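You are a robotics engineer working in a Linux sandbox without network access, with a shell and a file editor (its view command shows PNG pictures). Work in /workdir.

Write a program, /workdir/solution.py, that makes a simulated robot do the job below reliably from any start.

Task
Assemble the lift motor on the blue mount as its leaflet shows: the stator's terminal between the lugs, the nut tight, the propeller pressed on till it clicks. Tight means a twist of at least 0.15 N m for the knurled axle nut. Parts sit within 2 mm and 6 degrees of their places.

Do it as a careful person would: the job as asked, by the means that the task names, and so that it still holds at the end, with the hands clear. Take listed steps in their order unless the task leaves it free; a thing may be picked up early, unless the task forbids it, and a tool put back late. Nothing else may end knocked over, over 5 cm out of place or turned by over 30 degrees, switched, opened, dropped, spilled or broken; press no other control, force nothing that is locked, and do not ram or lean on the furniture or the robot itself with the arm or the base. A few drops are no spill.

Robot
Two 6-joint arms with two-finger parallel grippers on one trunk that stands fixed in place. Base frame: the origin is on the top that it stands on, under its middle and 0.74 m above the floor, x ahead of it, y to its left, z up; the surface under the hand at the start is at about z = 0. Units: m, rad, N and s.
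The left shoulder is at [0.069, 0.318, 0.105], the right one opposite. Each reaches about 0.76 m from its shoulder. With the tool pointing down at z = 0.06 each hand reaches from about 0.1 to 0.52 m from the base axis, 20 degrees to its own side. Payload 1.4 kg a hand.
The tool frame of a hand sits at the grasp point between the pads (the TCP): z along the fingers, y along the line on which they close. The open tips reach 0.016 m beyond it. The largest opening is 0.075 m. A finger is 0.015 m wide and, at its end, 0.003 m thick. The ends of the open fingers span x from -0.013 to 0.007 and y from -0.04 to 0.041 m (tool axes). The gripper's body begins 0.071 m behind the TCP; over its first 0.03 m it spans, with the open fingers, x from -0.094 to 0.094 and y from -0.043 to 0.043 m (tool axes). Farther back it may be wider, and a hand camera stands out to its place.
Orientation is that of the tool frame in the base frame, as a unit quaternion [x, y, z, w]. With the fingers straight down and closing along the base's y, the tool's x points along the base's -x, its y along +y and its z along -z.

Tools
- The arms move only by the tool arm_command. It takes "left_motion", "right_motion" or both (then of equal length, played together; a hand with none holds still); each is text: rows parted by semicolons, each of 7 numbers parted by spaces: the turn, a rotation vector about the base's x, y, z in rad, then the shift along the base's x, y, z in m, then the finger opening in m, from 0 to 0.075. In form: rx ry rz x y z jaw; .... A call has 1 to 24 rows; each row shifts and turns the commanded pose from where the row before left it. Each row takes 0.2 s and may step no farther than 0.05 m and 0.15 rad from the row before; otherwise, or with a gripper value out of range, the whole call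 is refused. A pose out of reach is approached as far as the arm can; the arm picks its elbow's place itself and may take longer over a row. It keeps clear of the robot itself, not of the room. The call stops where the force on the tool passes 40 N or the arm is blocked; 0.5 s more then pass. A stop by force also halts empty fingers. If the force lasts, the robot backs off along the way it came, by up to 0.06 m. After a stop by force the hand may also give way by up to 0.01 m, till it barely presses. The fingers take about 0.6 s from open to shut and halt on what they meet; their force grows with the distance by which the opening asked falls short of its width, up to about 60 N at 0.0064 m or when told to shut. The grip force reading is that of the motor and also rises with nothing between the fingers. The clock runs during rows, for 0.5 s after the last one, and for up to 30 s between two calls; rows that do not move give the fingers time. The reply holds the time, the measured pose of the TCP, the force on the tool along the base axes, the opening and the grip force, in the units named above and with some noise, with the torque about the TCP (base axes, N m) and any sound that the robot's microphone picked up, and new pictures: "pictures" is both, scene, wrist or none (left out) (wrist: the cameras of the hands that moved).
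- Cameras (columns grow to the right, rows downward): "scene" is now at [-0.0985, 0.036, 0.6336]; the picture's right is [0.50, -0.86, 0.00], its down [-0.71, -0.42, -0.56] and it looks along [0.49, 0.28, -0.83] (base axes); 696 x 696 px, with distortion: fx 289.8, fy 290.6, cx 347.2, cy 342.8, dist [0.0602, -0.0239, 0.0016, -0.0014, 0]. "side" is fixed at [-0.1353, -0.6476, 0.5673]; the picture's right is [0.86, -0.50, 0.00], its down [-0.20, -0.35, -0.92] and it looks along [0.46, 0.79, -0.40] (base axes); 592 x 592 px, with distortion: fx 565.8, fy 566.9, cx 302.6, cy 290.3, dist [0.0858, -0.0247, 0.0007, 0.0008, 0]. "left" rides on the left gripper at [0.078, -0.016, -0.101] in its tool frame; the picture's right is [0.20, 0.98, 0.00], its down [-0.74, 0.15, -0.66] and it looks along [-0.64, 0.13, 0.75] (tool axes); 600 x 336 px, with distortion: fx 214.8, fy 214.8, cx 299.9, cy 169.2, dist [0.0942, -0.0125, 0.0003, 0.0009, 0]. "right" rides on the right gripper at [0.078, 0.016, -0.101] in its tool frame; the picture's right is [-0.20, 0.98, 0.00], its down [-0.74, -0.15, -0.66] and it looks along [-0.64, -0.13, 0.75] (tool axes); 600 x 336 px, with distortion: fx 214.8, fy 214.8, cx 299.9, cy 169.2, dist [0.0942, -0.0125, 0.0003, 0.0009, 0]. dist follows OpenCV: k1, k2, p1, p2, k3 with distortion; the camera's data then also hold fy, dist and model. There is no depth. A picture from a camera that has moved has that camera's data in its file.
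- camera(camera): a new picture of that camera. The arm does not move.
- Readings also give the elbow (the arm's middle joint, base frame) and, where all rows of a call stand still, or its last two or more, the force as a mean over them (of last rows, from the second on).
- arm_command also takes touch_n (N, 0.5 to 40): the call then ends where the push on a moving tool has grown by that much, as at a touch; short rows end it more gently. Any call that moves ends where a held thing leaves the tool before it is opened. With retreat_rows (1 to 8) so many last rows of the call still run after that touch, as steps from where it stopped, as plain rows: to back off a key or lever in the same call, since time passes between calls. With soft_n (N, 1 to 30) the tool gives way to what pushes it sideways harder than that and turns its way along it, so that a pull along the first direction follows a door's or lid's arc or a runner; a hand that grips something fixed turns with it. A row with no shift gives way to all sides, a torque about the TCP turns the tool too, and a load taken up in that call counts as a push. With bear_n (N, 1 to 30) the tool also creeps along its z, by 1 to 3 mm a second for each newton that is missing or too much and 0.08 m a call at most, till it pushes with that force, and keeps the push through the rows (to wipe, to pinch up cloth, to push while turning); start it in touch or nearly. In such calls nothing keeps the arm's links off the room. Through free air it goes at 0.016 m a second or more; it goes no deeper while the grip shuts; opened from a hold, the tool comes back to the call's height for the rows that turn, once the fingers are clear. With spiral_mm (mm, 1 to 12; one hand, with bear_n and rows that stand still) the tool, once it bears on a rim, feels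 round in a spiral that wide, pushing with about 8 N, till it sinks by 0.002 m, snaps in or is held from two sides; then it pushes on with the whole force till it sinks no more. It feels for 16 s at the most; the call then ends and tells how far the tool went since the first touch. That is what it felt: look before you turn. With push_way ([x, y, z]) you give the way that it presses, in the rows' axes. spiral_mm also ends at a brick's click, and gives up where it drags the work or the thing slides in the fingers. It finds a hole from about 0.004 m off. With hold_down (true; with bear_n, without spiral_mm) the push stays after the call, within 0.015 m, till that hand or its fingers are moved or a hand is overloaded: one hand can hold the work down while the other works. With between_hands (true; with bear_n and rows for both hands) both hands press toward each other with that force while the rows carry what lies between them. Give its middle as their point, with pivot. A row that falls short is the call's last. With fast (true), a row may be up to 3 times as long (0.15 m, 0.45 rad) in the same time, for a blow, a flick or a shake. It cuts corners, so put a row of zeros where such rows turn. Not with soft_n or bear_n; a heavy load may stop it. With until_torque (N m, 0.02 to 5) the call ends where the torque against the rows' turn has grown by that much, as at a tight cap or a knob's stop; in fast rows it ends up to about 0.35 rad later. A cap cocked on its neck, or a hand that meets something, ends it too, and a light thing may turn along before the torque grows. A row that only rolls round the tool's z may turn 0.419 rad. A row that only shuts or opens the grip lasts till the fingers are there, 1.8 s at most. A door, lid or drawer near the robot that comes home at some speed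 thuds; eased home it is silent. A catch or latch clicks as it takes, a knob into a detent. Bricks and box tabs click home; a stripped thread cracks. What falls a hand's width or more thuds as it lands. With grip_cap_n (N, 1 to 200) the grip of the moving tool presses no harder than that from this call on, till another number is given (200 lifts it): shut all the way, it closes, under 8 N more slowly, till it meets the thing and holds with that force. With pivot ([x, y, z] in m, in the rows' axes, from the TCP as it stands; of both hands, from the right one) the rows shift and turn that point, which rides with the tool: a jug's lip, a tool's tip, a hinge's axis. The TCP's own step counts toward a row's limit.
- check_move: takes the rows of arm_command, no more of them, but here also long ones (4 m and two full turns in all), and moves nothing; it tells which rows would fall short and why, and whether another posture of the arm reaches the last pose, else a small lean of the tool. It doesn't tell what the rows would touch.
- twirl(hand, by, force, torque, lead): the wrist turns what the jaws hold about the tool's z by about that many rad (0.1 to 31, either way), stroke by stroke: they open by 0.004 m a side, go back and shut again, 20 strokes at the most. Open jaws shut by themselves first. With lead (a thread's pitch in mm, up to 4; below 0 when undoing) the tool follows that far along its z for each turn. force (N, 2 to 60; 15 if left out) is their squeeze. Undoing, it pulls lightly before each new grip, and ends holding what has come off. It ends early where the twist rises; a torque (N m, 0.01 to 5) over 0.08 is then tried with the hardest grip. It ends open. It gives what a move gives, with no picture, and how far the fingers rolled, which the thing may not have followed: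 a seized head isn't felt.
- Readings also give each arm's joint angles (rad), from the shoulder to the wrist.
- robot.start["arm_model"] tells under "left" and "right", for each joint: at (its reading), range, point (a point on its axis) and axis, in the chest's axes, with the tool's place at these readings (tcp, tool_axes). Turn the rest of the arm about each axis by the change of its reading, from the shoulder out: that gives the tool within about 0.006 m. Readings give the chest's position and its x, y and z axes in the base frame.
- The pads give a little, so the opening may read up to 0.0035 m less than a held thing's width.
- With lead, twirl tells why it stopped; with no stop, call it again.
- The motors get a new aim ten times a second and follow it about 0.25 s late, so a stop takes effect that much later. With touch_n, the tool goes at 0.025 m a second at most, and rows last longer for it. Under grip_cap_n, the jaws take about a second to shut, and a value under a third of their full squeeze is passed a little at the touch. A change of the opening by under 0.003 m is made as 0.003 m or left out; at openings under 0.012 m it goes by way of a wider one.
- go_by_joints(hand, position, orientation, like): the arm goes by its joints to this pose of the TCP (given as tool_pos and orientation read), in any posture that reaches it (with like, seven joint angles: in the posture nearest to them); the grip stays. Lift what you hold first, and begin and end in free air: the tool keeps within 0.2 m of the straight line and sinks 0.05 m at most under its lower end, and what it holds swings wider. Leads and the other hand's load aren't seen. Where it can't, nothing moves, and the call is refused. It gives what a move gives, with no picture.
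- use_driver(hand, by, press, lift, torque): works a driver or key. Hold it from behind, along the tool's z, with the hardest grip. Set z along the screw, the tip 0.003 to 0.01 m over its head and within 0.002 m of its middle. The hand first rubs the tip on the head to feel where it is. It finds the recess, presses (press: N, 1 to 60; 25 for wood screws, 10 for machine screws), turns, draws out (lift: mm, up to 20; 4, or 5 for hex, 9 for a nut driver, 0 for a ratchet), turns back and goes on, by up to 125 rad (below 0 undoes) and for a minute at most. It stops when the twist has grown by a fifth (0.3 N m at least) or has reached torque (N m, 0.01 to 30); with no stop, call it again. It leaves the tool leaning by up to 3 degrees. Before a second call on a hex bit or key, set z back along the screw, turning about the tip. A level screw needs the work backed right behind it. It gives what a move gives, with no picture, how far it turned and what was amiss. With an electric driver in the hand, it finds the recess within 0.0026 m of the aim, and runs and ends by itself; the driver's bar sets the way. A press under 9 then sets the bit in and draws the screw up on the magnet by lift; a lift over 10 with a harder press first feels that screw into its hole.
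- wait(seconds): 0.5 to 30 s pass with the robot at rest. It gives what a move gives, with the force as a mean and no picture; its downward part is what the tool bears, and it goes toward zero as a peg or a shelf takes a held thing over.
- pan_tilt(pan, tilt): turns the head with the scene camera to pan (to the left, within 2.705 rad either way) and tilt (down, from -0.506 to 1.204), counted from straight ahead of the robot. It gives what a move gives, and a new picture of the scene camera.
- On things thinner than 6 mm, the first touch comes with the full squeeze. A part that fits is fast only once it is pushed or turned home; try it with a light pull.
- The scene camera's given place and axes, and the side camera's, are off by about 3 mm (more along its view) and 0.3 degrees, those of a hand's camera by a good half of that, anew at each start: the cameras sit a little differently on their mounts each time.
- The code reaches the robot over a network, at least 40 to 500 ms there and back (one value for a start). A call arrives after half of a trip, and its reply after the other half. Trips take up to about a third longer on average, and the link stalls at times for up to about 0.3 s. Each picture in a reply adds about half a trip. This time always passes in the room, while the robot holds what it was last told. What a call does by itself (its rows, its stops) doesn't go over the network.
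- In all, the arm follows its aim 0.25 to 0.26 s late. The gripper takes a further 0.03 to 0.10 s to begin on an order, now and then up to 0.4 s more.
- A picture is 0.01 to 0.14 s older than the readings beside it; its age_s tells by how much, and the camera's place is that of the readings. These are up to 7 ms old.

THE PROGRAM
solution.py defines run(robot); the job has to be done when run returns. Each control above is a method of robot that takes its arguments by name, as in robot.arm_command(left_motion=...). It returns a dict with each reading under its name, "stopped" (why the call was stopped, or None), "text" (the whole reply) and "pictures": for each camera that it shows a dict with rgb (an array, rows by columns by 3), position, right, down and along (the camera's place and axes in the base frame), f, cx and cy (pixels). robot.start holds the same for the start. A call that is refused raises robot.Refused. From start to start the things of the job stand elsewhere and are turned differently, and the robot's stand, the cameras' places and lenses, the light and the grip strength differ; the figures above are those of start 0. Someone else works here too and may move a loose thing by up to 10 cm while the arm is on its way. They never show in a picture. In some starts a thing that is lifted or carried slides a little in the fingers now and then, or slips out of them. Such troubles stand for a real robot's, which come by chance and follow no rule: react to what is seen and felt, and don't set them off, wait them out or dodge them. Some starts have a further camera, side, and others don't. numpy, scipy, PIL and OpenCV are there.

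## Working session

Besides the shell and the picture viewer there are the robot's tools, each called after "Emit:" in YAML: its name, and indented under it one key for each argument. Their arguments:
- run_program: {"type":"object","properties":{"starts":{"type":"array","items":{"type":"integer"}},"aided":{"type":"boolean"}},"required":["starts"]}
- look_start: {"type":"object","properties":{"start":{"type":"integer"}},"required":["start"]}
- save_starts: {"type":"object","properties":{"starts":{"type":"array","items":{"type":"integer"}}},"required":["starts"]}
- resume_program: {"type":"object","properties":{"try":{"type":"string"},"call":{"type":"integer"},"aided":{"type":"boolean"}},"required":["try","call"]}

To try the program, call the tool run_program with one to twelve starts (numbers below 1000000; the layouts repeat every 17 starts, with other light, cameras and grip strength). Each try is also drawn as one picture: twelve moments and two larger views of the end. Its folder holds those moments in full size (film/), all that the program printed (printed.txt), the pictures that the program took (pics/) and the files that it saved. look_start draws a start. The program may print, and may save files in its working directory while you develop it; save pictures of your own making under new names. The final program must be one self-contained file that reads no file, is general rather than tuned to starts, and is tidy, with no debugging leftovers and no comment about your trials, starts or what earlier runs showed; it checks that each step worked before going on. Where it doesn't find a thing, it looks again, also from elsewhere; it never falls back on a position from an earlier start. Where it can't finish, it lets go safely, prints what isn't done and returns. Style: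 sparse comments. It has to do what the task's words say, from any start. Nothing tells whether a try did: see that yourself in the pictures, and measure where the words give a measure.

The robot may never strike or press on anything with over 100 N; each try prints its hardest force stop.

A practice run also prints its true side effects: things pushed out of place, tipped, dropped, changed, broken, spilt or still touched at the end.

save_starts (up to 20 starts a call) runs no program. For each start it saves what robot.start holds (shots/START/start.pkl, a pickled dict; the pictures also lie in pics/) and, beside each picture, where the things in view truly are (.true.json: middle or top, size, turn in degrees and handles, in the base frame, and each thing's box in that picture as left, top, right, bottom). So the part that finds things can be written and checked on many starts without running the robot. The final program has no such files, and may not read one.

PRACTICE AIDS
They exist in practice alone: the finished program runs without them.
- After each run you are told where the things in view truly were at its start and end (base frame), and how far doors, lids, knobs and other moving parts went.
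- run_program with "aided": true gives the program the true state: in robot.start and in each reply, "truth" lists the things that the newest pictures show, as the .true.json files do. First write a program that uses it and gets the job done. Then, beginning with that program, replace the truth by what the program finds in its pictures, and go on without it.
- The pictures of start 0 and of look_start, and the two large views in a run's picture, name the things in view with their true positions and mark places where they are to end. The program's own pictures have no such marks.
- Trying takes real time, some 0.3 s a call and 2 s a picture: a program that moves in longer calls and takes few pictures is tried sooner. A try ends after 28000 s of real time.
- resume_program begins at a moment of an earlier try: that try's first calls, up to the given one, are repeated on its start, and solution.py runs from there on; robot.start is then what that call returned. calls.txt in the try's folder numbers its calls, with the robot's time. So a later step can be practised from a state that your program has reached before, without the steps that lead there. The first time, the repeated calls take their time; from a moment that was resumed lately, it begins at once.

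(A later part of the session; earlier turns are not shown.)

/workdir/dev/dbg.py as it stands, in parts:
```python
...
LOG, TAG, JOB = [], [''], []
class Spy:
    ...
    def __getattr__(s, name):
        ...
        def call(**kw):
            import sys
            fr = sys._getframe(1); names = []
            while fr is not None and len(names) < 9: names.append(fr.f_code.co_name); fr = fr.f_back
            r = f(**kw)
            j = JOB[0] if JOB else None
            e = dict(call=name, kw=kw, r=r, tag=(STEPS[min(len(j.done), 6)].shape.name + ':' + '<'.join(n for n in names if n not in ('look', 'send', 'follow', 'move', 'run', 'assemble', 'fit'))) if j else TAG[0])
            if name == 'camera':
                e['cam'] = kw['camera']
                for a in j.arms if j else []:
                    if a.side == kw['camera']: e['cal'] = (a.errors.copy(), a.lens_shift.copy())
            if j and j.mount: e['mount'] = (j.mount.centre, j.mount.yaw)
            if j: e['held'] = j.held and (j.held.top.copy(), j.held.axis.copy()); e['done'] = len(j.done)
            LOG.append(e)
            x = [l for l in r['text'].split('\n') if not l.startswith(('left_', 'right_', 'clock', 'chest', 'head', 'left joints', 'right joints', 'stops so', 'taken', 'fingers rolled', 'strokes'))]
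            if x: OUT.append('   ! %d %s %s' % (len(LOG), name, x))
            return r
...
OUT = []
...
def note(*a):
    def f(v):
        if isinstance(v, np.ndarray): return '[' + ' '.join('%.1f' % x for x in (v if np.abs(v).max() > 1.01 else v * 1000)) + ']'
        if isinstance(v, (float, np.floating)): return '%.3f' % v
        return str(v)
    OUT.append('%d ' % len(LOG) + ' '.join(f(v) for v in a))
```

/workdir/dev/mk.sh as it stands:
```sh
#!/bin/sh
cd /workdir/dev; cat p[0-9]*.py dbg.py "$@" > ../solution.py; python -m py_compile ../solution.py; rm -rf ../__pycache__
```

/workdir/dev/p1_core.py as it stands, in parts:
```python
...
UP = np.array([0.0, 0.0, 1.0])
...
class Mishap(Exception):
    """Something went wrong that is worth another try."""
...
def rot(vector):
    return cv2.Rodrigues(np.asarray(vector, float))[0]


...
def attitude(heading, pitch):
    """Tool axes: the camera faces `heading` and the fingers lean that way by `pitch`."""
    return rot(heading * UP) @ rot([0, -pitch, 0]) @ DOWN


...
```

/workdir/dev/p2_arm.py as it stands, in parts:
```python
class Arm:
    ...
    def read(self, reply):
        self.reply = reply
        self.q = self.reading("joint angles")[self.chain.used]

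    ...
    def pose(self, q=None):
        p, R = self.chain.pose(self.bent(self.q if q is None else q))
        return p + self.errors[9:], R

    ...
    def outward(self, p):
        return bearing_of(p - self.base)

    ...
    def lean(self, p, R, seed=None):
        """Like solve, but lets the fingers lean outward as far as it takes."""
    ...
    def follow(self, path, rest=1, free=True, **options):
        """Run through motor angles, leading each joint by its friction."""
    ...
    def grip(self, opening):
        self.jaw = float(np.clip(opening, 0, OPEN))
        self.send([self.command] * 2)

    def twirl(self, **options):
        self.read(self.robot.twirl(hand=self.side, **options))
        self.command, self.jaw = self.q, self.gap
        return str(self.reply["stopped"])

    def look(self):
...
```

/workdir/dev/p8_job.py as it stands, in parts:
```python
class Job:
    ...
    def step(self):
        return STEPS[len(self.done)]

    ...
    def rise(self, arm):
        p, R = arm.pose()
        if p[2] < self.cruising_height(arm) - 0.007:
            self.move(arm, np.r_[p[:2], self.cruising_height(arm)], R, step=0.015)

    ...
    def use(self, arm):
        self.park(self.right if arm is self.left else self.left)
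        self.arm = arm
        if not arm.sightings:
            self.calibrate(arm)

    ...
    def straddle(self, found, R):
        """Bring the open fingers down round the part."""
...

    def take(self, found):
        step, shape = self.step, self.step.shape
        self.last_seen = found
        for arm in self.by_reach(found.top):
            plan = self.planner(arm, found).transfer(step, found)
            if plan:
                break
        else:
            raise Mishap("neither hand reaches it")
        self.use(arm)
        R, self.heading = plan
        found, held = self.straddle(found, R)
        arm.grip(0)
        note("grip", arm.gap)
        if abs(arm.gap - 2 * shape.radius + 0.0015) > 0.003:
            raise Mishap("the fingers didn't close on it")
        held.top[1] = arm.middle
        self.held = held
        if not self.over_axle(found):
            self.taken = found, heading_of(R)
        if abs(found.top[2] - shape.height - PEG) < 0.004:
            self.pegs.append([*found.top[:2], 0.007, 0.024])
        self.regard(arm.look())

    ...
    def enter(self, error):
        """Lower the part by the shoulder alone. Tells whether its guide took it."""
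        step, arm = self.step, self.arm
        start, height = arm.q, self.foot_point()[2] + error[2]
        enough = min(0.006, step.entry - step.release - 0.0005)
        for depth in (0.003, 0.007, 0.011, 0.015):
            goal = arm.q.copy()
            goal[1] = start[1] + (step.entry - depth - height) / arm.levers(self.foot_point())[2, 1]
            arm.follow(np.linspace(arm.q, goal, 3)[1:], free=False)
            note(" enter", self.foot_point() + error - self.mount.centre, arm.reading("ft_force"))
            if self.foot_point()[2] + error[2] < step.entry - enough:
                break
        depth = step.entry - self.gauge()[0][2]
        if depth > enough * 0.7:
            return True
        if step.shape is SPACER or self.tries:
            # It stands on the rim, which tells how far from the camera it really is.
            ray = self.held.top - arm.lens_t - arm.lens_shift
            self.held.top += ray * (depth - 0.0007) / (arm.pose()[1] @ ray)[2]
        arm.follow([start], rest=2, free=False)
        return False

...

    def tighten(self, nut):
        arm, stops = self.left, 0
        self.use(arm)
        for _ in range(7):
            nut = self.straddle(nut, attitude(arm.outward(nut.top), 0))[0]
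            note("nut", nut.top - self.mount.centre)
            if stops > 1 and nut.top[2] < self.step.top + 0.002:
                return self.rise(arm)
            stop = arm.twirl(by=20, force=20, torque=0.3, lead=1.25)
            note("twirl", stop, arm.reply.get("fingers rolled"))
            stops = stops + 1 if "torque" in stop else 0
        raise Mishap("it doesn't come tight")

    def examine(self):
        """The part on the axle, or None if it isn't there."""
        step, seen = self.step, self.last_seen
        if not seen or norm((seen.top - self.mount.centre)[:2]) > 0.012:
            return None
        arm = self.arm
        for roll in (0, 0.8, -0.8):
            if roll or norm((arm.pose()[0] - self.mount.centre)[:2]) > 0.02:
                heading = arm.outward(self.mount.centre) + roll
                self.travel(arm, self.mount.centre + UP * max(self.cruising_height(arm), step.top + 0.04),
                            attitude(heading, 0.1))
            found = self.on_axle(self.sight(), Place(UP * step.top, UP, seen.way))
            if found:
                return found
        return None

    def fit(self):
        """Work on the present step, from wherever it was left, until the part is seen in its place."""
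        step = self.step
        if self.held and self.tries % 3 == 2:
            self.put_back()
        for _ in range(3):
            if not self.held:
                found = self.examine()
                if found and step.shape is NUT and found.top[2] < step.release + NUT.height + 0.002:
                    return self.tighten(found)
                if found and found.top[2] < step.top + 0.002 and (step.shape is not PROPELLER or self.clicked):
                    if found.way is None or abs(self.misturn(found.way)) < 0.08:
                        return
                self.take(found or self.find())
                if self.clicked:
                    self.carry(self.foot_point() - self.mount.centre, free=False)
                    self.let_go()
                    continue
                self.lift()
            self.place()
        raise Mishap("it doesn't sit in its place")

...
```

```bash
cd /workdir/dev; python - <<'E'
s=open('p8_job.py').read()
a=s.index('    def tighten(self, nut):'); b=s.index('    def examine(self):')
s=s[:a]+'''    def bears(self, torque):
        """Whether the nut between the open fingers stands this twist."""
        arm = self.arm
        arm.grip(0)
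        if self.grips():
            p, R = arm.pose()
            turned = arm.lean(p, rot(-0.2 * UP) @ R, arm.q)
            arm.follow(np.linspace(arm.q, turned, 15)[1:], free=False, until_torque=torque)
        stop = str(arm.reply["stopped"])
        note("bears", arm.gap, stop)
        arm.grip(self.step.opening)
        return "torque" in stop

    def tighten(self, nut):
        arm = self.left
        self.use(arm)
        for _ in range(6):
            nut = self.straddle(nut, attitude(arm.outward(nut.top), 0))[0]
            note("nut", nut.top - self.mount.centre)
            if nut.top[2] < self.step.top + 0.003 and self.bears(0.22):
                return self.rise(arm)
            arm.twirl(by=20, force=20, torque=0.28, lead=1.25)
            note("twirl", arm.reply["stopped"], arm.reply.get("fingers rolled"))
        raise Mishap("it doesn't come tight")

'''+s[b:]
s=s.replace("""        if abs(arm.gap - 2 * shape.radius + 0.0015) > 0.003:
""","""        if not self.grips():
""")
s=s.replace("""    def take(self, found):
""","""    def grips(self):
        return abs(self.arm.gap - 2 * self.step.shape.radius + 0.0015) < 0.0027

    def take(self, found):
""")
s=s.replace("if found and found.top[2] < step.top + 0.002 and","if found and found.top[2] < step.top + 0.003 and")
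s=s.replace("enough = min(0.006, step.entry - step.release - 0.0005)","enough = min(0.006, 0.7 * (step.entry - step.release))")
open('p8_job.py','w').write(s)
s=open('p2_arm.py').read()
s=s.replace("""        self.command, self.jaw = self.q, self.gap
        return str(self.reply["stopped"])
""","""        self.command, self.jaw = self.q, self.gap
""")
open('p2_arm.py','w').write(s)
s=open('dbg.py').read()
s=s.replace("            LOG.append(e)\n","""            if j:
                pl = lambda p: p and (p.top.copy(), p.axis.copy(), p.way)
                e['state'] = dict(arms=[dict(errors=a.errors.copy(), sightings=list(a.sightings), bias=a.bias.copy(), lens_shift=a.lens_shift.copy(), middle=a.middle) for a in j.arms], arm=j.arm.side, pegs=list(j.pegs), held=pl(j.held), last_seen=pl(j.last_seen), heading=j.heading, taken=j.taken and (pl(j.taken[0]), j.taken[1]))
            LOG.append(e)
""")
s=s.replace("(v if np.abs(v).max() > 1.01 else v * 1000)) + ']'","v * 1000) + ']'").replace("    OUT.append('%d ' % len(LOG)","    OUT.append('%d ' % len(LOG)")
open('dbg.py','w').write(s)
E
sed -i 's/arm.reading("ft_force")/arm.reading("ft_force") \/ 1000/' p8_job.py; ./mk.sh
```

```text
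(no output)
```

Emit:
run_program:
  starts: [0,1]
  aided: true

```text
start 0: the program ran to its end; ended at 484 s after 279 calls; force stops 0; side effects: none; picture: runs/014_start0/film.png
truly, at the start (base frame, m): ball bearing middle [0.211, 0.18, 0.022], turned 98.0 degrees; ball bearing middle [0.27, 0.188, 0.022], turned 98.0 degrees; brass bearing spacer middle [0.218, 0.126, 0.023], turned 98.0 degrees; copper-wound stator middle [0.3, 0.125, 0.019], turned 79.0 degrees; rotor bell middle [0.188, 0.401, 0.014], turned 139.0 degrees; knurled axle nut middle [0.396, 0.115, 0.018], turned 98.0 degrees; spinner propeller middle [0.303, 0.545, 0.02], turned -76.0 degrees; quadcopter hub plate middle [0.325, -0.37, 0.024], turned -90.0 degrees; quadcopter leaflet middle [0.596, -0.37, 0.133], turned -90.0 degrees; white motor arm middle [0.38, -0.07, 0.039], turned 90.0 degrees; arm board middle [0.347, -0.07, 0.009], turned -90.0 degrees; top plate middle [0.462, -0.07, 0.023], turned 0.0 degrees; red motor arm middle [0.324, -0.07, 0.039], turned 90.0 degrees; white motor arm middle [0.268, -0.07, 0.039], turned 90.0 degrees; red motor arm middle [0.212, -0.07, 0.039], turned 90.0 degrees; flight controller middle [0.412, -0.615, 0.016], turned -90.0 degrees
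truly, at the end (base frame, m): ball bearing middle [0.317, 0.35, 0.055], turned 64.0 degrees; ball bearing middle [0.317, 0.35, 0.038], turned 82.0 degrees; brass bearing spacer middle [0.317, 0.35, 0.047], turned 87.0 degrees; copper-wound stator middle [0.309, 0.35, 0.041], turned -89.0 degrees; rotor bell middle [0.316, 0.35, 0.051], turned -31.0 degrees; knurled axle nut middle [0.317, 0.35, 0.069], turned -163.0 degrees; spinner propeller middle [0.316, 0.35, 0.079], turned -91.0 degrees; quadcopter hub plate middle [0.325, -0.37, 0.024], turned -90.0 degrees; quadcopter leaflet middle [0.596, -0.37, 0.133], turned -90.0 degrees; clip-in battery middle [0.472, -0.612, 0.021], turned -90.0 degrees; green push-on propeller middle [0.307, -0.675, 0.022], turned 0.0 degrees; orange push-on propeller middle [0.357, -0.675, 0.022], turned 0.0 degrees; green push-on propeller middle [0.257, -0.675, 0.022], turned 0.0 degrees; propeller board middle [0.347, -0.675, 0.014], turned -90.0 degrees; orange push-on propeller middle [0.207, -0.675, 0.022], turned 0.0 degrees; arm board middle [0.347, -0.07, 0.009], turned -90.0 degrees
The lift motor is assembled.
calls 278 clock [480.8] ["   ! 234 arm_command ['stopped in row 6 (left hand): the torque grew by the amount asked; the commanded pose is now the measured one']"]

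start 1: the program crashed; ended at 534 s after 402 calls; force stops 3, the hardest at 49 N; side effects: lift bell is still touched; picture: runs/014_start1/film.png
truly, at the start (base frame, m): ball bearing middle [0.235, -0.082, 0.022], turned 69.0 degrees; ball bearing middle [0.292, -0.103, 0.022], turned 69.0 degrees; brass bearing spacer middle [0.216, -0.134, 0.023], turned 69.0 degrees; copper-wound stator middle [0.28, -0.181, 0.019], turned -111.0 degrees; rotor bell middle [0.434, -0.067, 0.014], turned -126.0 degrees; knurled axle nut middle [0.363, -0.202, 0.018], turned -50.0 degrees; spinner propeller middle [0.348, 0.217, 0.02], turned 49.0 degrees; red motor arm middle [0.374, -0.37, 0.039], turned 90.0 degrees; white motor arm middle [0.43, -0.37, 0.039], turned 90.0 degrees; white motor arm middle [0.318, -0.37, 0.039], turned 90.0 degrees; arm board middle [0.397, -0.37, 0.009], turned -90.0 degrees; top plate middle [0.512, -0.37, 0.023], turned 0.0 degrees; red motor arm middle [0.262, -0.37, 0.039], turned 90.0 degrees; motor parts board middle [0.304, -0.156, 0.012], turned -111.0 degrees; lift motor leaflet middle [0.612, 0.005, 0.133], turned -92.0 degrees; quadcopter hub plate middle [0.375, -0.67, 0.024], turned -90.0 degrees
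truly, at the end (base frame, m): ball bearing middle [0.367, 0.05, 0.039], turned 90.0 degrees; ball bearing middle [0.367, 0.05, 0.056], turned -175.0 degrees; brass bearing spacer middle [0.367, 0.05, 0.047], turned 109.0 degrees; copper-wound stator middle [0.359, 0.049, 0.041], turned -90.0 degrees; rotor bell middle [0.367, 0.051, 0.058], turned -16.0 degrees; knurled axle nut middle [0.367, 0.05, 0.076], turned -69.0 degrees; spinner propeller middle [0.348, 0.217, 0.02], turned 49.0 degrees; white motor arm middle [0.318, -0.37, 0.039], turned 90.0 degrees; red motor arm middle [0.262, -0.37, 0.039], turned 90.0 degrees; red motor arm middle [0.374, -0.37, 0.039], turned 90.0 degrees; arm board middle [0.397, -0.37, 0.009], turned -90.0 degrees; white motor arm middle [0.43, -0.37, 0.039], turned 90.0 degrees; motor parts board middle [0.304, -0.156, 0.012], turned -111.0 degrees; top plate middle [0.512, -0.37, 0.023], turned 0.0 degrees; lift motor leaflet middle [0.612, 0.005, 0.133], turned -92.0 degrees; quadcopter hub plate middle [0.375, -0.67, 0.024], turned -90.0 degrees
Not done: nut, propeller (nut: the fingers don't get round it).
calls 400 clock [530.2] ["   ! 44 arm_command ['stopped in row 8 (right hand): the force on the tool passed its limit at 45 N (the readings are from after the stop); the commanded pose is now the measured one']", '44 MISHAP the right arm was stopped: stopped in row 8 (right hand): the force on the tool passed its limit at 45 N (the readings are from after the stop); the commanded pose is now the measured one', "226 MISHAP the fingers didn't close on it", "307 MISHAP it doesn't go onto the axle", "   ! 369 twirl ['stopped: the grip shut on nothing']", "   ! 378 arm_command ['stopped in row 9 (left hand): the arm was blocked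; the commanded pose is now the measured one']", '378 MISHAP the left arm was stopped: stopped in row 9 (left hand): the arm was blocked; the commanded pose is now the measured one', "   ! 380 arm_command ['stopped in row 5 (left hand): the arm was blocked; the commanded pose is now the measured one']", '380 MISHAP the left arm was stopped: stopped in row 5 (left hand): the arm was blocked; the commanded pose is now the measured one', "   ! 382 arm_command ['stopped in row 5 (left hand): the arm was blocked; the commanded pose is now the measured one']", '382 MISHAP the left arm was stopped: stopped in row 5 (left hand): the arm was blocked; the commanded pose is now the measured one', "   ! 386 arm_command ['stopped in row 4 (left hand): the force on the tool passed its limit at 44 N (the readings are from after the stop); the commanded pose is now the measured one']"]
Traceback (most recent call last):
  File "solution.py", line 1489, in run
    job.park(arm)
    ~~~~~~~~^^^^^
  File "solution.py", line 986, in park
    self.travel(arm, p, attitude(angle, 0.08))
    ~~~~~~~~~~~^^^^^^^^^^^^^^^^^^^^^^^^^^^^^^^
  File "solution.py", line 980, in travel
    self.move(arm, p, R, rest=2)
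    ~~~~~~~~~^^^^^^^^^^^^^^^^^^^
  File "solution.py", line 957, in move
    raise Mishap(f"the {arm.side} arm was stopped: {arm.reply['stopped']}")
<run_path>.Mishap: the left arm was stopped: stopped in row 7 (left hand): the force on the tool passed its limit at 49 N (the readings are from after the stop); the commanded pose is now the measured one
```

```bash
cd /workdir; sed -n '1,/== bell/p' runs/014_start1/notes.txt | grep -v ' held ' | cut -c1-170
```

```text
1 mount 0.844 [368.0 46.0 0.0] 0.000
1 == bearing 0
11 cal right [142, 133, 155, 143] [-17.5 -29.2 20.8 36.9 -26.4 0.0 -0.6 0.2 1.0 8.8 3.9 -10.6] [2.9 1.0 1.2]
13 inspect 0.831 0.962 [232.3 -86.9 19.7] None T(235 -82 z18-25 t0 y69.0)
13 plan right 1.000 0.250 0.000 0.000
16 measure 1.000 [235.5 -84.4 16.4] [0.3 0.2] None T(235 -82 z18-25 t0 y69.0)
16  miss [3.9 3.1 -1.6]
18 measure 1.000 [236.3 -84.2 16.0] [0.2 0.2] None T(235 -82 z18-25 t0 y69.0)
18  miss [-0.4 0.8 -2.3]
20 measure 1.000 [237.2 -83.9 15.8] [-0.1 -0.1] None T(235 -82 z18-25 t0 y69.0)
20  miss [3.2 -0.2 0.2]
22 measure 1.000 [237.8 -84.2 16.2] [-0.8 -0.8] None T(235 -82 z18-25 t0 y69.0)
22  miss [0.6 -0.2 0.4]
23 grip 0.020
28  foot 134 [-2.1 1.6 84.6] [10.9 5.1] T(364 51 z85-93 t2 y66.0)
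30  foot 119 [-2.6 -1.8 73.0] [-2.6 11.7] T(363 47 z73-81 t2 y66.0)
32  foot 119 [0.2 0.3 77.1] [-27.1 -3.3] T(366 49 z77-85 t2 y66.0)
33  enter [0.8 1.5 64.3] [-2.5 -3.9 -0.9]
34  enter [1.1 1.9 64.8] [0.0 0.7 1.0]
35  enter [0.7 2.0 60.4] [-1.7 -0.2 1.0]
36  foot 109 [1.0 0.7 61.2] [-6.4 21.0] T(367 50 z61-70 t2 y66.0)
37  lower [1.1 2.4 38.0] [4.0 5.5 0.8]
41 axle 0.974 [-0.0 0.0 41.8] None T(367 50 z35-42 t0 y66.0)
41 axle 0.087 [-0.0 0.0 50.7] None T(367 50 z35-42 t0 y66.0)
41 axle 0.043 [0.0 -0.0 58.9] None T(367 50 z35-42 t0 y66.0)
41 == spacer 0
   ! 44 arm_command ['stopped in row 8 (right hand): the force on the tool passed its limit at 45 N (the readings are from after the stop); the commanded pose is now the 
44 MISHAP the right arm was stopped: stopped in row 8 (right hand): the force on the tool passed its limit at 45 N (the readings are from after the stop); the commanded p
44 == spacer 1
49 inspect 0.833 0.885 [212.6 -140.2 22.2] None T(216 -134 z18-28 t0 y69.0)
49 plan right 1.087 0.250 0.000 0.200
52 measure 0.885 [214.2 -136.9 19.2] [-0.2 -0.2] None T(216 -134 z18-28 t0 y69.0)
52  miss [5.8 6.5 -4.5]
54 measure 1.000 [216.2 -135.3 17.0] [0.2 -0.1] None T(216 -134 z18-28 t0 y69.0)
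54  miss [2.1 2.1 -0.5]
56 measure 0.962 [216.5 -135.3 17.8] [-0.2 0.0] None T(216 -134 z18-28 t0 y69.0)
56  miss [2.8 1.1 0.2]
58 measure 0.962 [216.5 -135.8 18.2] [-0.1 0.2] None T(216 -134 z18-28 t0 y69.0)
58  miss [0.3 0.2 0.1]
59 grip 0.012
64  foot 132 [-1.2 1.3 87.1] [2.3 10.7] T(365 51 z87-97 t1 y82.0)
66  foot 121 [-1.9 0.5 76.6] [-2.6 3.8] T(365 50 z76-86 t1 y83.0)
68  foot 118 [-0.5 -0.6 76.8] [-12.6 9.1] T(366 49 z76-87 t1 y83.0)
70  foot 116 [0.1 -0.1 76.9] [-15.9 8.1] T(366 49 z76-87 t1 y83.0)
71  enter [0.3 0.8 68.6] [0.2 -1.0 0.4]
72  enter [0.8 1.4 65.6] [-2.4 -2.8 -0.3]
73  enter [1.0 1.6 62.6] [-1.2 -2.3 0.0]
74  foot 113 [0.4 0.1 62.0] [4.5 28.4] T(367 50 z62-72 t2 y83.0)
75  lower [2.2 0.5 47.6] [3.8 5.4 1.6]
76  lower [1.5 0.6 43.0] [2.6 1.7 6.9]
80 axle 0.700 [0.1 -0.0 53.0] None T(367 50 z42-52 t0 y81.0)
80 axle 0.750 [0.0 -0.1 53.5] None T(367 50 z42-52 t0 y81.0)
80 axle 0.250 [-0.0 -0.0 67.3] None T(367 50 z42-52 t0 y81.0)
80 == bearing 0
83 inspect 0.812 0.981 [288.2 -108.2 19.6] None T(292 -104 z18-25 t0 y69.0)
83 plan right 1.000 0.250 0.000 0.000
86 measure 1.000 [290.7 -104.8 16.1] [0.7 0.6] None T(292 -104 z18-25 t0 y69.0)
86  miss [5.4 5.8 0.7]
88 measure 1.000 [290.9 -104.6 16.3] [0.6 0.7] None T(292 -104 z18-25 t0 y69.0)
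88  miss [-0.2 -2.0 -2.6]
90 measure 1.000 [291.5 -104.3 16.2] [-0.0 0.7] None T(292 -104 z18-25 t0 y69.0)
90  miss [3.9 3.8 1.4]
92 measure 1.000 [292.0 -103.9 15.9] [-0.1 0.2] None T(292 -104 z18-25 t0 y69.0)
92  miss [2.1 1.1 1.0]
94 measure 1.000 [292.4 -104.5 16.0] [-0.7 0.1] None T(292 -104 z18-25 t0 y69.0)
94  miss [0.4 -0.1 0.9]
95 grip 0.021
100  foot 132 [-0.5 -1.5 86.0] [6.1 5.2] T(365 47 z86-94 t1 y77.0)
102  foot 120 [-0.9 -1.8 73.9] [2.0 5.5] T(365 47 z74-82 t1 y77.0)
104  foot 113 [0.6 0.6 73.7] [-7.4 -7.5] T(366 50 z74-82 t1 y78.0)
105  enter [2.0 1.0 66.9] [-0.8 -2.5 -0.4]
106  enter [1.9 1.0 66.0] [-2.1 -3.9 1.0]
107  enter [2.4 1.0 56.9] [-3.1 -3.4 -1.2]
108  foot 110 [1.0 1.0 57.4] [13.0 15.8] T(367 50 z58-66 t2 y78.0)
109  lower [1.9 1.8 54.8] [4.5 3.1 0.5]
113 axle 0.921 [-0.1 0.0 59.0] None T(367 50 z52-59 t0 y78.0)
113 axle 0.892 [-0.1 0.0 59.3] None T(367 50 z52-59 t0 y78.0)
113 axle 0.024 [0.0 0.0 77.9] None T(367 50 z52-59 t0 y78.0)
113 == stator 0
116 inspect 0.658 0.991 [284.8 -187.8 21.3] [-935.8 352.6 1.2] T(282 -182 z8-30 t0 y-110.0)
116 plan right 0.628 0.150 0.224 0.204
119 measure 0.858 [286.4 -185.9 20.7] [2.1 0.1] [-938.6 344.9 1.9] T(282 -182 z8-30 t0 y-110.0)
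119  miss [6.3 3.9 3.7]
121 measure 0.896 [286.5 -186.5 21.3] [2.4 0.9] [-937.3 348.6 2.0] T(282 -182 z8-30 t0 y-110.0)
121  miss [-0.4 0.6 -0.6]
123 measure 0.830 [287.3 -186.2 21.4] [2.8 0.9] [-936.7 350.2 2.3] T(282 -182 z8-30 t0 y-110.0)
123  miss [4.0 1.3 1.6]
125 measure 0.840 [287.5 -186.8 21.5] [2.6 1.1] [-937.6 347.7 2.1] T(282 -182 z8-30 t0 y-110.0)
125  miss [0.4 -0.1 1.9]
126 grip 0.049
131  foot 120 [-1.5 3.1 85.1] [-16.2 -17.3] T(357 53 z83-107 t1 y-90.0)
133  foot 118 [-1.6 -1.1 90.2] [-20.6 0.9] T(357 49 z89-112 t1 y-90.0)
135  foot 115 [4.5 5.5 79.6] [-22.3 -0.2] T(363 55 z78-102 t1 y-90.0)
137  foot 144 [-0.2 5.4 99.7] [-45.9 -52.6] T(358 55 z96-123 t4 y-90.0)
139  foot 133 [1.2 4.5 89.9] [-42.4 -41.0] T(360 54 z87-113 t3 y-89.0)
141  foot 117 [0.2 0.1 87.2] [-35.5 -18.7] T(359 50 z85-110 t2 y-90.0)
143  foot 101 [-2.8 -2.9 36.5] [0.0 -5.1] T(356 47 z36-59 t0 y-90.0)
145  foot 103 [2.7 1.2 46.8] [-12.5 -8.9] T(361 51 z46-69 t1 y-90.0)
147  foot 106 [-1.6 -0.9 39.8] [10.4 5.0] T(357 49 z39-63 t1 y-90.0)
149  foot 106 [1.4 1.3 39.8] [-2.2 -1.8] T(360 51 z39-62 t0 y-90.0)
151  foot 106 [0.9 0.8 39.8] [0.3 2.2] T(360 50 z39-62 t1 y-90.0)
152  enter [1.9 0.8 37.3] [-1.5 -2.9 -0.5]
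153  enter [1.8 -0.7 31.6] [-3.1 -2.9 -1.5]
154  foot 104 [0.2 0.0 32.3] [5.6 9.4] T(359 50 z31-55 t2 y-90.0)
158 axle 0.941 [0.1 -0.2 52.1] [-999.9 12.7 -3.7] T(359 50 z30-52 t0 y-91.0)
158 axle 0.951 [0.1 -0.3 52.2] [-999.9 12.8 -3.6] T(359 50 z30-52 t0 y-91.0)
158 axle 0.066 [-0.0 0.0 71.6] [-919.3 -393.5 0.0] T(359 50 z30-52 t0 y-91.0)
158 == bell 0
```

```bash
cd /workdir; sed -n '/== bell/,$p' runs/014_start1/notes.txt | cut -c1-150 | head -190
```

```text
158 == bell 0
163 inspect 0.907 0.979 [434.7 -71.7 20.4] None T(434 -67 z0-28 t0 y-126.0)
163 plan right 1.535 0.250 0.400 0.000
166 measure 0.896 [435.2 -68.6 22.5] [6.1 7.0] None T(434 -67 z0-28 t0 y-126.0)
166  miss [4.0 4.2 5.8]
168 measure 0.948 [434.5 -67.5 22.2] [4.6 5.7] None T(434 -67 z0-28 t0 y-126.0)
168  miss [-0.5 0.1 -4.7]
170 measure 0.865 [434.8 -67.0 22.9] [1.9 4.6] None T(434 -67 z0-28 t0 y-126.0)
170  miss [4.6 3.1 3.5]
172 measure 0.844 [434.8 -67.7 23.2] [5.1 4.2] None T(434 -67 z0-28 t0 y-126.0)
172  miss [-0.1 -0.3 -1.3]
173 grip 0.057
174  held 0.862 [-1.7 -0.7 0.6] [-250.7 -1.2] 0.862 [-1.6 -0.7 0.6]
178  held 0.816 [-1.6 -0.7 0.7] [-252.4 -5.5] 0.807 [-1.7 -0.8 1.0]
178  foot 102 [-4.9 0.3 85.7] [14.2 -1.6] T(361 49 z87-116 t1 y-132.0)
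180  held 0.839 [-1.6 -0.7 0.8] [-253.2 -6.1] 0.828 [-1.7 -0.7 0.8]
180  foot 100 [-1.4 -0.8 85.7] [-0.7 4.2] T(365 49 z87-116 t0 y-132.0)
182  held 0.851 [-1.7 -0.7 0.7] [-250.8 -2.1] 0.839 [-1.7 -0.7 0.7]
182  foot 100 [-3.1 0.2 60.8] [1.1 -3.6] T(363 49 z62-91 t0 y-132.0)
184  held 0.816 [-1.7 -0.7 0.8] [-250.2 0.2] 0.816 [-1.7 -0.7 0.8]
184  foot 103 [0.9 -0.7 64.5] [-24.2 -3.3] T(366 49 z65-95 t1 y-132.0)
186  held 0.874 [-1.6 -0.7 0.8] [-250.2 -0.8] 0.885 [-1.6 -0.7 0.6]
186  foot 102 [1.3 0.7 64.6] [-23.5 -10.4] T(367 50 z65-95 t1 y-132.0)
188  held 0.839 [-1.7 -0.7 0.8] [-249.4 1.1] 0.805 [-1.7 -0.7 0.7]
188  foot 103 [0.0 1.8 64.6] [-20.8 -16.2] T(366 51 z65-95 t1 y-132.0)
190  held 0.839 [-1.7 -0.7 0.7] [-251.4 -0.5] 0.839 [-1.6 -0.7 0.7]
190  foot 103 [0.4 -1.0 64.6] [-22.3 -2.1] T(366 48 z65-95 t1 y-132.0)
192  held 0.851 [-1.7 -0.7 0.7] [-250.8 0.4] 0.851 [-1.6 -0.7 0.7]
192  foot 102 [-0.5 -0.5 64.6] [-17.6 -5.6] T(365 49 z66-95 t1 y-132.0)
193  enter [-0.7 0.0 57.1] [-2.1 -2.5 0.2]
194  enter [-0.1 -0.6 56.3] [-3.8 -5.2 0.0]
195  enter [-0.1 -0.6 56.3] [-2.3 -3.5 2.0]
196  enter [-0.1 -0.7 55.6] [-5.2 -5.7 1.3]
197  held 0.839 [-1.6 -0.7 0.7] [-250.6 -1.5] 0.862 [-1.5 -0.6 0.4]
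197  foot 101 [-0.5 -0.5 57.2] [-2.5 9.1] T(365 49 z58-87 t1 y-132.0)
199  held 0.839 [-1.6 -0.7 0.7] [-250.8 -0.8] 0.839 [-1.6 -0.7 0.6]
199  foot 103 [-0.9 -0.8 63.8] [-14.0 -5.1] T(365 48 z65-94 t1 y-132.0)
201  held 0.862 [-1.6 -0.7 0.6] [-251.7 2.0] 0.874 [-1.5 -0.6 0.5]
201  foot 103 [-0.7 -0.7 63.9] [-18.4 -5.4] T(365 49 z65-94 t1 y-132.0)
203  held 0.851 [-1.6 -0.7 0.6] [-251.4 1.5] 0.839 [-1.5 -0.7 0.4]
203  foot 104 [-0.1 -0.1 64.2] [-18.4 -6.6] T(366 49 z65-94 t1 y-132.0)
204  enter [0.8 1.7 56.1] [-1.1 -1.2 0.6]
205  enter [0.9 1.9 53.1] [-2.6 -1.9 -0.8]
206  enter [0.8 1.7 50.5] [-1.1 -1.9 0.0]
207  held 0.862 [-1.5 -0.6 0.5] [-252.8 -3.5] 0.862 [-1.4 -0.6 0.4]
207  foot 96 [0.1 0.3 50.7] [2.8 8.7] T(366 50 z52-81 t1 y-132.0)
208  lower [1.8 0.9 37.8] [3.8 5.0 0.8]
212 axle 0.652 [0.1 0.1 63.5] None T(367 50 z36-65 t0 y-132.0)
212 axle 0.366 [0.0 0.0 65.0] None T(367 50 z36-65 t0 y-132.0)
212 axle 0.031 [0.0 0.0 87.3] None T(367 50 z36-65 t0 y-132.0)
212 == nut 0
217 inspect 0.776 0.357 [354.0 -202.0 25.2] None T(363 -202 z8-27 t0 y-50.0)
217 plan right 1.000 0.250 0.000 0.000
219 measure 0.543 [354.7 -201.9 22.3] [0.5 0.9] None T(363 -202 z8-27 t0 y-50.0)
219  miss [1.9 2.8 4.8]
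221 measure 0.529 [352.1 -202.5 24.9] [1.6 0.2] None T(363 -202 z8-27 t0 y-50.0)
221  miss [1.0 0.6 -0.7]
223 measure 0.571 [353.3 -202.6 22.3] [1.1 1.1] None T(363 -202 z8-27 t0 y-50.0)
223  miss [0.2 1.6 2.7]
225 measure 0.557 [353.4 -202.0 23.2] [1.5 0.5] None T(363 -202 z8-27 t0 y-50.0)
225  miss [1.1 0.4 -1.3]
226 grip 0.000
226 MISHAP the fingers didn't close on it
226 == nut 1
231 inspect 0.810 0.471 [355.0 -200.8 25.0] None T(364 -199 z8-27 t0 y-55.0)
231 plan right 1.194 0.250 0.000 -0.200
234 measure 0.586 [355.5 -199.4 22.9] [0.7 0.5] None T(364 -199 z8-27 t0 y-55.0)
234  miss [0.0 0.4 3.4]
236 measure 0.557 [353.9 -199.6 23.5] [1.6 0.2] None T(364 -199 z8-27 t0 y-55.0)
236  miss [0.5 0.4 0.6]
237 grip 0.023
238  held 0.308 [-1.5 -0.1 6.7] [-248.9 -1.1] 0.566 [-2.2 0.7 7.4]
242  held 0.500 [-2.3 0.7 7.5] [-267.5 -75.7] 0.547 [-2.6 0.7 7.8]
242  foot 66 [-5.0 4.6 89.0] [8.1 -1.3] T(372 59 z80-101 t4 y-32.0)
244  held 0.528 [-2.4 0.8 7.5] [-270.6 -77.7] 0.547 [-2.8 0.8 8.0]
244  foot 63 [-2.4 0.2 88.5] [0.3 -4.5] T(374 54 z80-101 t4 y-31.0)
246  held 0.566 [-2.4 0.7 7.5] [-272.7 -77.4] 0.547 [-2.4 0.9 7.4]
246  foot 67 [-1.7 -0.7 78.0] [5.3 0.5] T(375 54 z69-90 t4 y-32.0)
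248  held 0.509 [-2.5 0.7 7.5] [-271.3 -76.5] 0.585 [-3.5 0.7 8.8]
248  foot 69 [0.6 1.3 74.1] [1.3 -2.8] T(377 56 z65-86 t5 y-32.0)
250  held 0.528 [-2.5 0.8 7.5] [-272.3 -76.3] 0.660 [-3.4 0.8 8.5]
250  foot 67 [0.9 0.9 73.9] [-1.6 0.1] T(378 55 z65-86 t5 y-32.0)
252  held 0.585 [-2.7 0.8 7.5] [-270.0 -74.4] 0.509 [-3.3 1.0 8.1]
252  foot 71 [-0.0 -0.6 73.7] [-0.6 3.3] T(377 54 z65-86 t5 y-32.0)
253  enter [0.1 -0.9 72.2] [-1.3 -0.8 2.7]
254  enter [0.1 -1.0 71.3] [-2.6 -3.6 3.8]
255  enter [0.3 -0.7 70.8] [-4.6 -5.1 4.0]
256  enter [0.3 -0.8 71.3] [-1.1 -0.1 7.3]
257  held 0.396 [-2.9 1.0 7.5] [-269.3 -73.4] 0.481 [-3.7 0.8 8.3]
257  foot 71 [-0.4 -0.7 72.2] [3.9 12.7] T(377 54 z62-87 t9 y-31.0)
259  held 0.426 [-6.1 0.4 11.1] [-265.4 -72.1] 0.585 [-7.2 0.1 12.5]
259  foot 72 [2.7 0.3 69.8] [-4.0 3.4] T(376 53 z62-87 t10 y-31.0)
261  held 0.453 [-6.1 0.3 11.1] [-261.0 -69.4] 0.547 [-6.4 0.2 11.6]
261  foot 66 [1.1 1.6 80.3] [-15.8 -21.2] T(374 54 z73-98 t11 y-31.0)
263  held 0.463 [-6.0 0.4 11.1] [-257.6 -66.9] 0.604 [-5.8 0.4 11.0]
263  foot 70 [0.0 -1.4 74.9] [-12.9 1.5] T(374 51 z67-92 t10 y-31.0)
265  held 0.491 [-6.0 0.5 11.1] [-254.8 -65.3] 0.519 [-6.0 0.5 11.1]
265  foot 72 [0.2 -1.4 74.8] [-15.7 -1.0] T(374 51 z67-92 t10 y-31.0)
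267  held 0.472 [-5.9 0.5 11.1] [-251.7 -63.5] 0.537 [-5.8 0.5 10.9]
267  foot 72 [0.2 -1.4 74.8] [-19.0 -2.4] T(374 51 z67-92 t10 y-31.0)
269  held 0.407 [-5.9 0.4 11.0] [-249.2 -61.4] 0.566 [-5.8 0.3 11.0]
269  foot 72 [-0.6 2.9 74.9] [-18.0 -22.5] T(373 56 z67-92 t10 y-31.0)
271  held 0.426 [-6.0 0.4 11.0] [-245.3 -59.0] 0.519 [-6.7 0.3 12.0]
271  foot 73 [1.6 1.7 75.0] [-29.0 -13.1] T(375 54 z67-93 t10 y-31.0)
273  held 0.463 [-5.9 0.5 11.0] [-241.9 -56.2] 0.519 [-6.6 0.2 11.9]
273  foot 74 [0.9 0.6 75.0] [-28.4 -11.4] T(374 53 z67-92 t10 y-31.0)
274  enter [1.6 0.7 73.6] [0.5 0.4 5.3]
275  enter [3.3 1.4 68.5] [-0.4 -1.3 6.3]
276  enter [3.3 1.4 68.5] [0.2 -0.4 6.2]
277  enter [3.9 0.7 67.7] [-0.6 -0.5 6.8]
278  held 0.370 [-5.8 0.3 11.0] [-238.4 -56.2] 0.519 [-6.5 0.3 11.3]
278  foot 74 [1.6 1.7 68.9] [-30.8 -8.8] T(375 55 z61-89 t14 y-32.0)
280  held 0.423 [-5.2 0.4 10.2] [-235.7 -55.1] 0.538 [-5.5 0.5 10.2]
280  foot 73 [-0.6 0.5 72.9] [-32.2 -12.9] T(374 54 z64-92 t14 y-32.0)
282  held 0.404 [-5.2 0.5 10.2] [-231.6 -53.2] 0.519 [-5.5 0.5 10.0]
282  foot 74 [-0.6 0.6 75.0] [-40.7 -17.0] T(374 54 z66-94 t15 y-32.0)
284  held 0.434 [-5.1 0.5 10.1] [-228.9 -53.7] 0.538 [-5.3 0.5 9.9]
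284  foot 71 [0.7 -0.5 75.3] [-48.4 -13.0] T(375 53 z67-94 t15 y-32.0)
286  held 0.404 [-5.3 0.5 10.1] [-225.3 -53.9] 0.519 [-5.3 0.6 9.8]
286  foot 75 [0.4 0.5 75.4] [-47.8 -15.7] T(375 54 z67-94 t15 y-32.0)
287  enter [1.7 1.6 69.3] [-0.3 -1.2 2.5]
288  enter [1.7 1.6 69.3] [-1.9 -3.7 1.2]
289  enter [2.6 1.3 69.0] [-4.1 -5.1 2.3]
290  enter [2.5 1.1 68.4] [-4.9 -5.7 3.3]
291  held 0.442 [-5.2 0.5 10.1] [-222.7 -53.0] 0.528 [-4.9 0.5 9.4]
291  foot 77 [0.8 2.0 69.9] [-38.5 -12.0] T(375 56 z61-88 t14 y-32.0)
293  held 0.385 [-5.6 0.3 10.5] [-219.4 -52.1] 0.472 [-6.2 0.3 10.9]
293  foot 74 [1.0 1.1 70.8] [-49.3 -15.8] T(375 55 z62-90 t14 y-32.0)
295  held 0.365 [-5.6 0.4 10.5] [-216.0 -51.7] 0.462 [-6.2 0.4 11.0]
295  foot 74 [0.6 0.7 72.1] [-49.7 -16.6] T(374 54 z64-91 t15 y-32.0)
297  held 0.434 [-5.8 0.5 10.4] [-210.8 -51.8] 0.538 [-5.5 0.5 9.9]
297  foot 74 [-0.7 -0.7 76.9] [-56.1 -19.7] T(373 52 z68-96 t15 y-32.0)
299  held 0.463 [-5.7 0.5 10.4] [-205.8 -51.9] 0.615 [-5.2 0.6 9.6]
299  foot 77 [-0.7 -0.9 77.1] [-63.0 -23.5] T(373 52 z68-96 t15 y-32.0)
301  held 0.404 [-5.7 0.4 10.3] [-200.4 -52.0] 0.585 [-6.6 0.3 11.1]
301  foot 75 [0.5 0.3 77.3] [-69.8 -30.7] T(374 53 z69-96 t15 y-32.0)
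302  enter [2.6 1.6 69.9] [-2.9 -2.6 1.4]
303  enter [2.5 1.6 69.1] [-1.6 -2.2 1.3]
304  enter [2.4 1.7 69.1] [-3.1 -3.5 0.8]
305  enter [2.5 1.6 69.1] [-2.7 -1.5 4.6]
306  held 0.370 [-5.6 0.5 10.3] [-196.9 -52.6] 0.577 [-5.3 0.6 9.9]
306  foot 79 [2.9 2.5 70.4] [-155.0 -79.4] T(375 55 z61-89 t15 y-32.0)
307 MISHAP it doesn't go onto the axle
307 == nut 2
316 inspect 0.810 0.629 [351.0 -202.4 24.2] None T(360 -200 z8-27 t0 y-50.0)
316 plan right 1.335 0.250 -0.200 -0.800
319 measure 0.586 [353.3 -201.0 21.5] [1.3 -0.4] None T(360 -200 z8-27 t0 y-50.0)
319  miss [8.6 1.4 -1.7]
321 measure 0.414 [358.1 -201.8 18.4] [-0.9 0.4] None T(360 -200 z8-27 t0 y-50.0)
321  miss [-0.3 -1.4 -2.2]
323 measure 0.543 [361.1 -201.1 15.8] [-0.2 0.4] None T(360 -200 z8-27 t0 y-50.0)
323  miss [3.7 2.2 -0.3]
325 measure 0.571 [360.2 -200.7 17.2] [0.5 1.1] None T(360 -200 z8-27 t0 y-50.0)
325  miss [1.2 -0.9 -0.6]
326 grip 0.024
327  held 0.542 [-0.8 -0.3 8.2] [-256.2 13.7] 0.678 [-2.1 -0.6 10.3]
331  held 0.525 [-0.5 -0.3 8.3] [-255.2 15.5] 0.672 [0.0 -0.3 7.5]
331  foot 82 [-3.8 4.5 85.1] [5.1 -13.8] T(362 55 z85-104 t1 y-55.0)
333  held 0.593 [-0.3 -0.4 8.3] [-254.4 16.8] 0.644 [-0.8 -0.4 9.1]
333  foot 64 [-0.0 3.2 94.9] [-8.7 -19.3] T(366 53 z94-114 t1 y-55.0)
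335  held 0.559 [-0.5 -0.4 8.3] [-254.8 19.2] 0.610 [-1.3 -0.5 9.5]
335  foot 71 [-0.6 1.5 85.0] [1.5 -5.7] T(365 52 z85-104 t1 y-54.0)
337  held 0.644 [-0.4 -0.3 8.3] [-250.8 20.4] 0.712 [-0.2 -0.3 8.1]
337  foot 75 [-0.5 -0.8 73.8] [-3.3 -3.2] T(366 49 z74-93 t1 y-55.0)
339  held 0.576 [-0.5 -0.4 8.3] [-248.9 21.8] 0.610 [-0.4 -0.3 8.3]
339  foot 75 [0.7 0.8 74.2] [-7.4 -11.1] T(367 51 z74-93 t1 y-55.0)
341  held 0.695 [-0.5 -0.3 8.3] [-246.1 22.3] 0.746 [-0.6 -0.4 8.6]
341  foot 74 [-0.1 1.4 74.3] [-10.0 -12.4] T(366 51 z74-93 t1 y-55.0)
343  held 0.644 [-0.5 -0.3 8.3] [-242.8 21.9] 0.627 [-0.3 -0.3 8.2]
343  foot 76 [-0.3 0.8 74.1] [-9.0 -8.4] T(366 51 z74-93 t1 y-55.0)
344  enter [0.7 0.4 66.4] [0.0 -0.9 0.8]
345  held 0.559 [-0.5 -0.3 8.3] [-239.5 24.0] 0.661 [-0.4 -0.3 8.4]
345  foot 83 [0.9 -0.3 67.1] [-5.5 5.9] T(367 50 z67-86 t0 y-56.0)
349 axle 0.386 [-0.0 -0.0 74.7] None T(367 50 z67-86 t0 y-55.0)
349 axle 0.543 [-0.0 -0.1 86.8] None T(367 50 z67-86 t0 y-55.0)
349 axle 0.129 [0.0 -0.0 99.8] None T(367 50 z67-86 t0 y-55.0)
358 cal left [59, 74, 39, 31] [16.8 -31.7 -18.0 -9.1 0.4 73.1 0.6 -0.2 -0.0 -2.7 -1.5 -12.8] [-0.8 -0.8 1.7]
360 cal left [59, 74, 39, 31, 66] [15.4 -30.8 -20.6 -8.2 0.2 71.0 0.5 -0.3 0.0 -3.5 -1.6 -13.4] [-0.8 -0.8 1.7]
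362 axle 0.600 [0.0 0.0 86.8] None T(367 50 z67-86 t0 y-55.0)
362 axle 0.643 [-0.0 0.0 87.1] None T(367 50 z67-86 t0 y-55.0)
362 axle 0.114 [-0.0 0.0 99.6] None T(367 50 z67-86 t0 y-55.0)
362  miss [-1.6 -2.3 -0.5]
364 axle 0.629 [-0.0 -0.1 86.8] None T(367 50 z67-86 t0 y-55.0)
364 axle 0.529 [-0.1 -0.1 87.3] None T(367 50 z67-86 t0 y-55.0)
364 axle 0.143 [-0.0 -0.0 101.6] None T(367 50 z67-86 t0 y-55.0)
364  miss [0.8 -0.6 3.4]
366 axle 0.671 [-0.0 -0.0 86.8] None T(367 50 z67-86 t0 y-55.0)
366 axle 0.600 [-0.0 -0.1 87.3] None T(367 50 z67-86 t0 y-55.0)
366 axle 0.157 [-0.0 0.0 101.5] None T(367 50 z67-86 t0 y-55.0)
366  miss [-1.2 1.4 -0.0]
```

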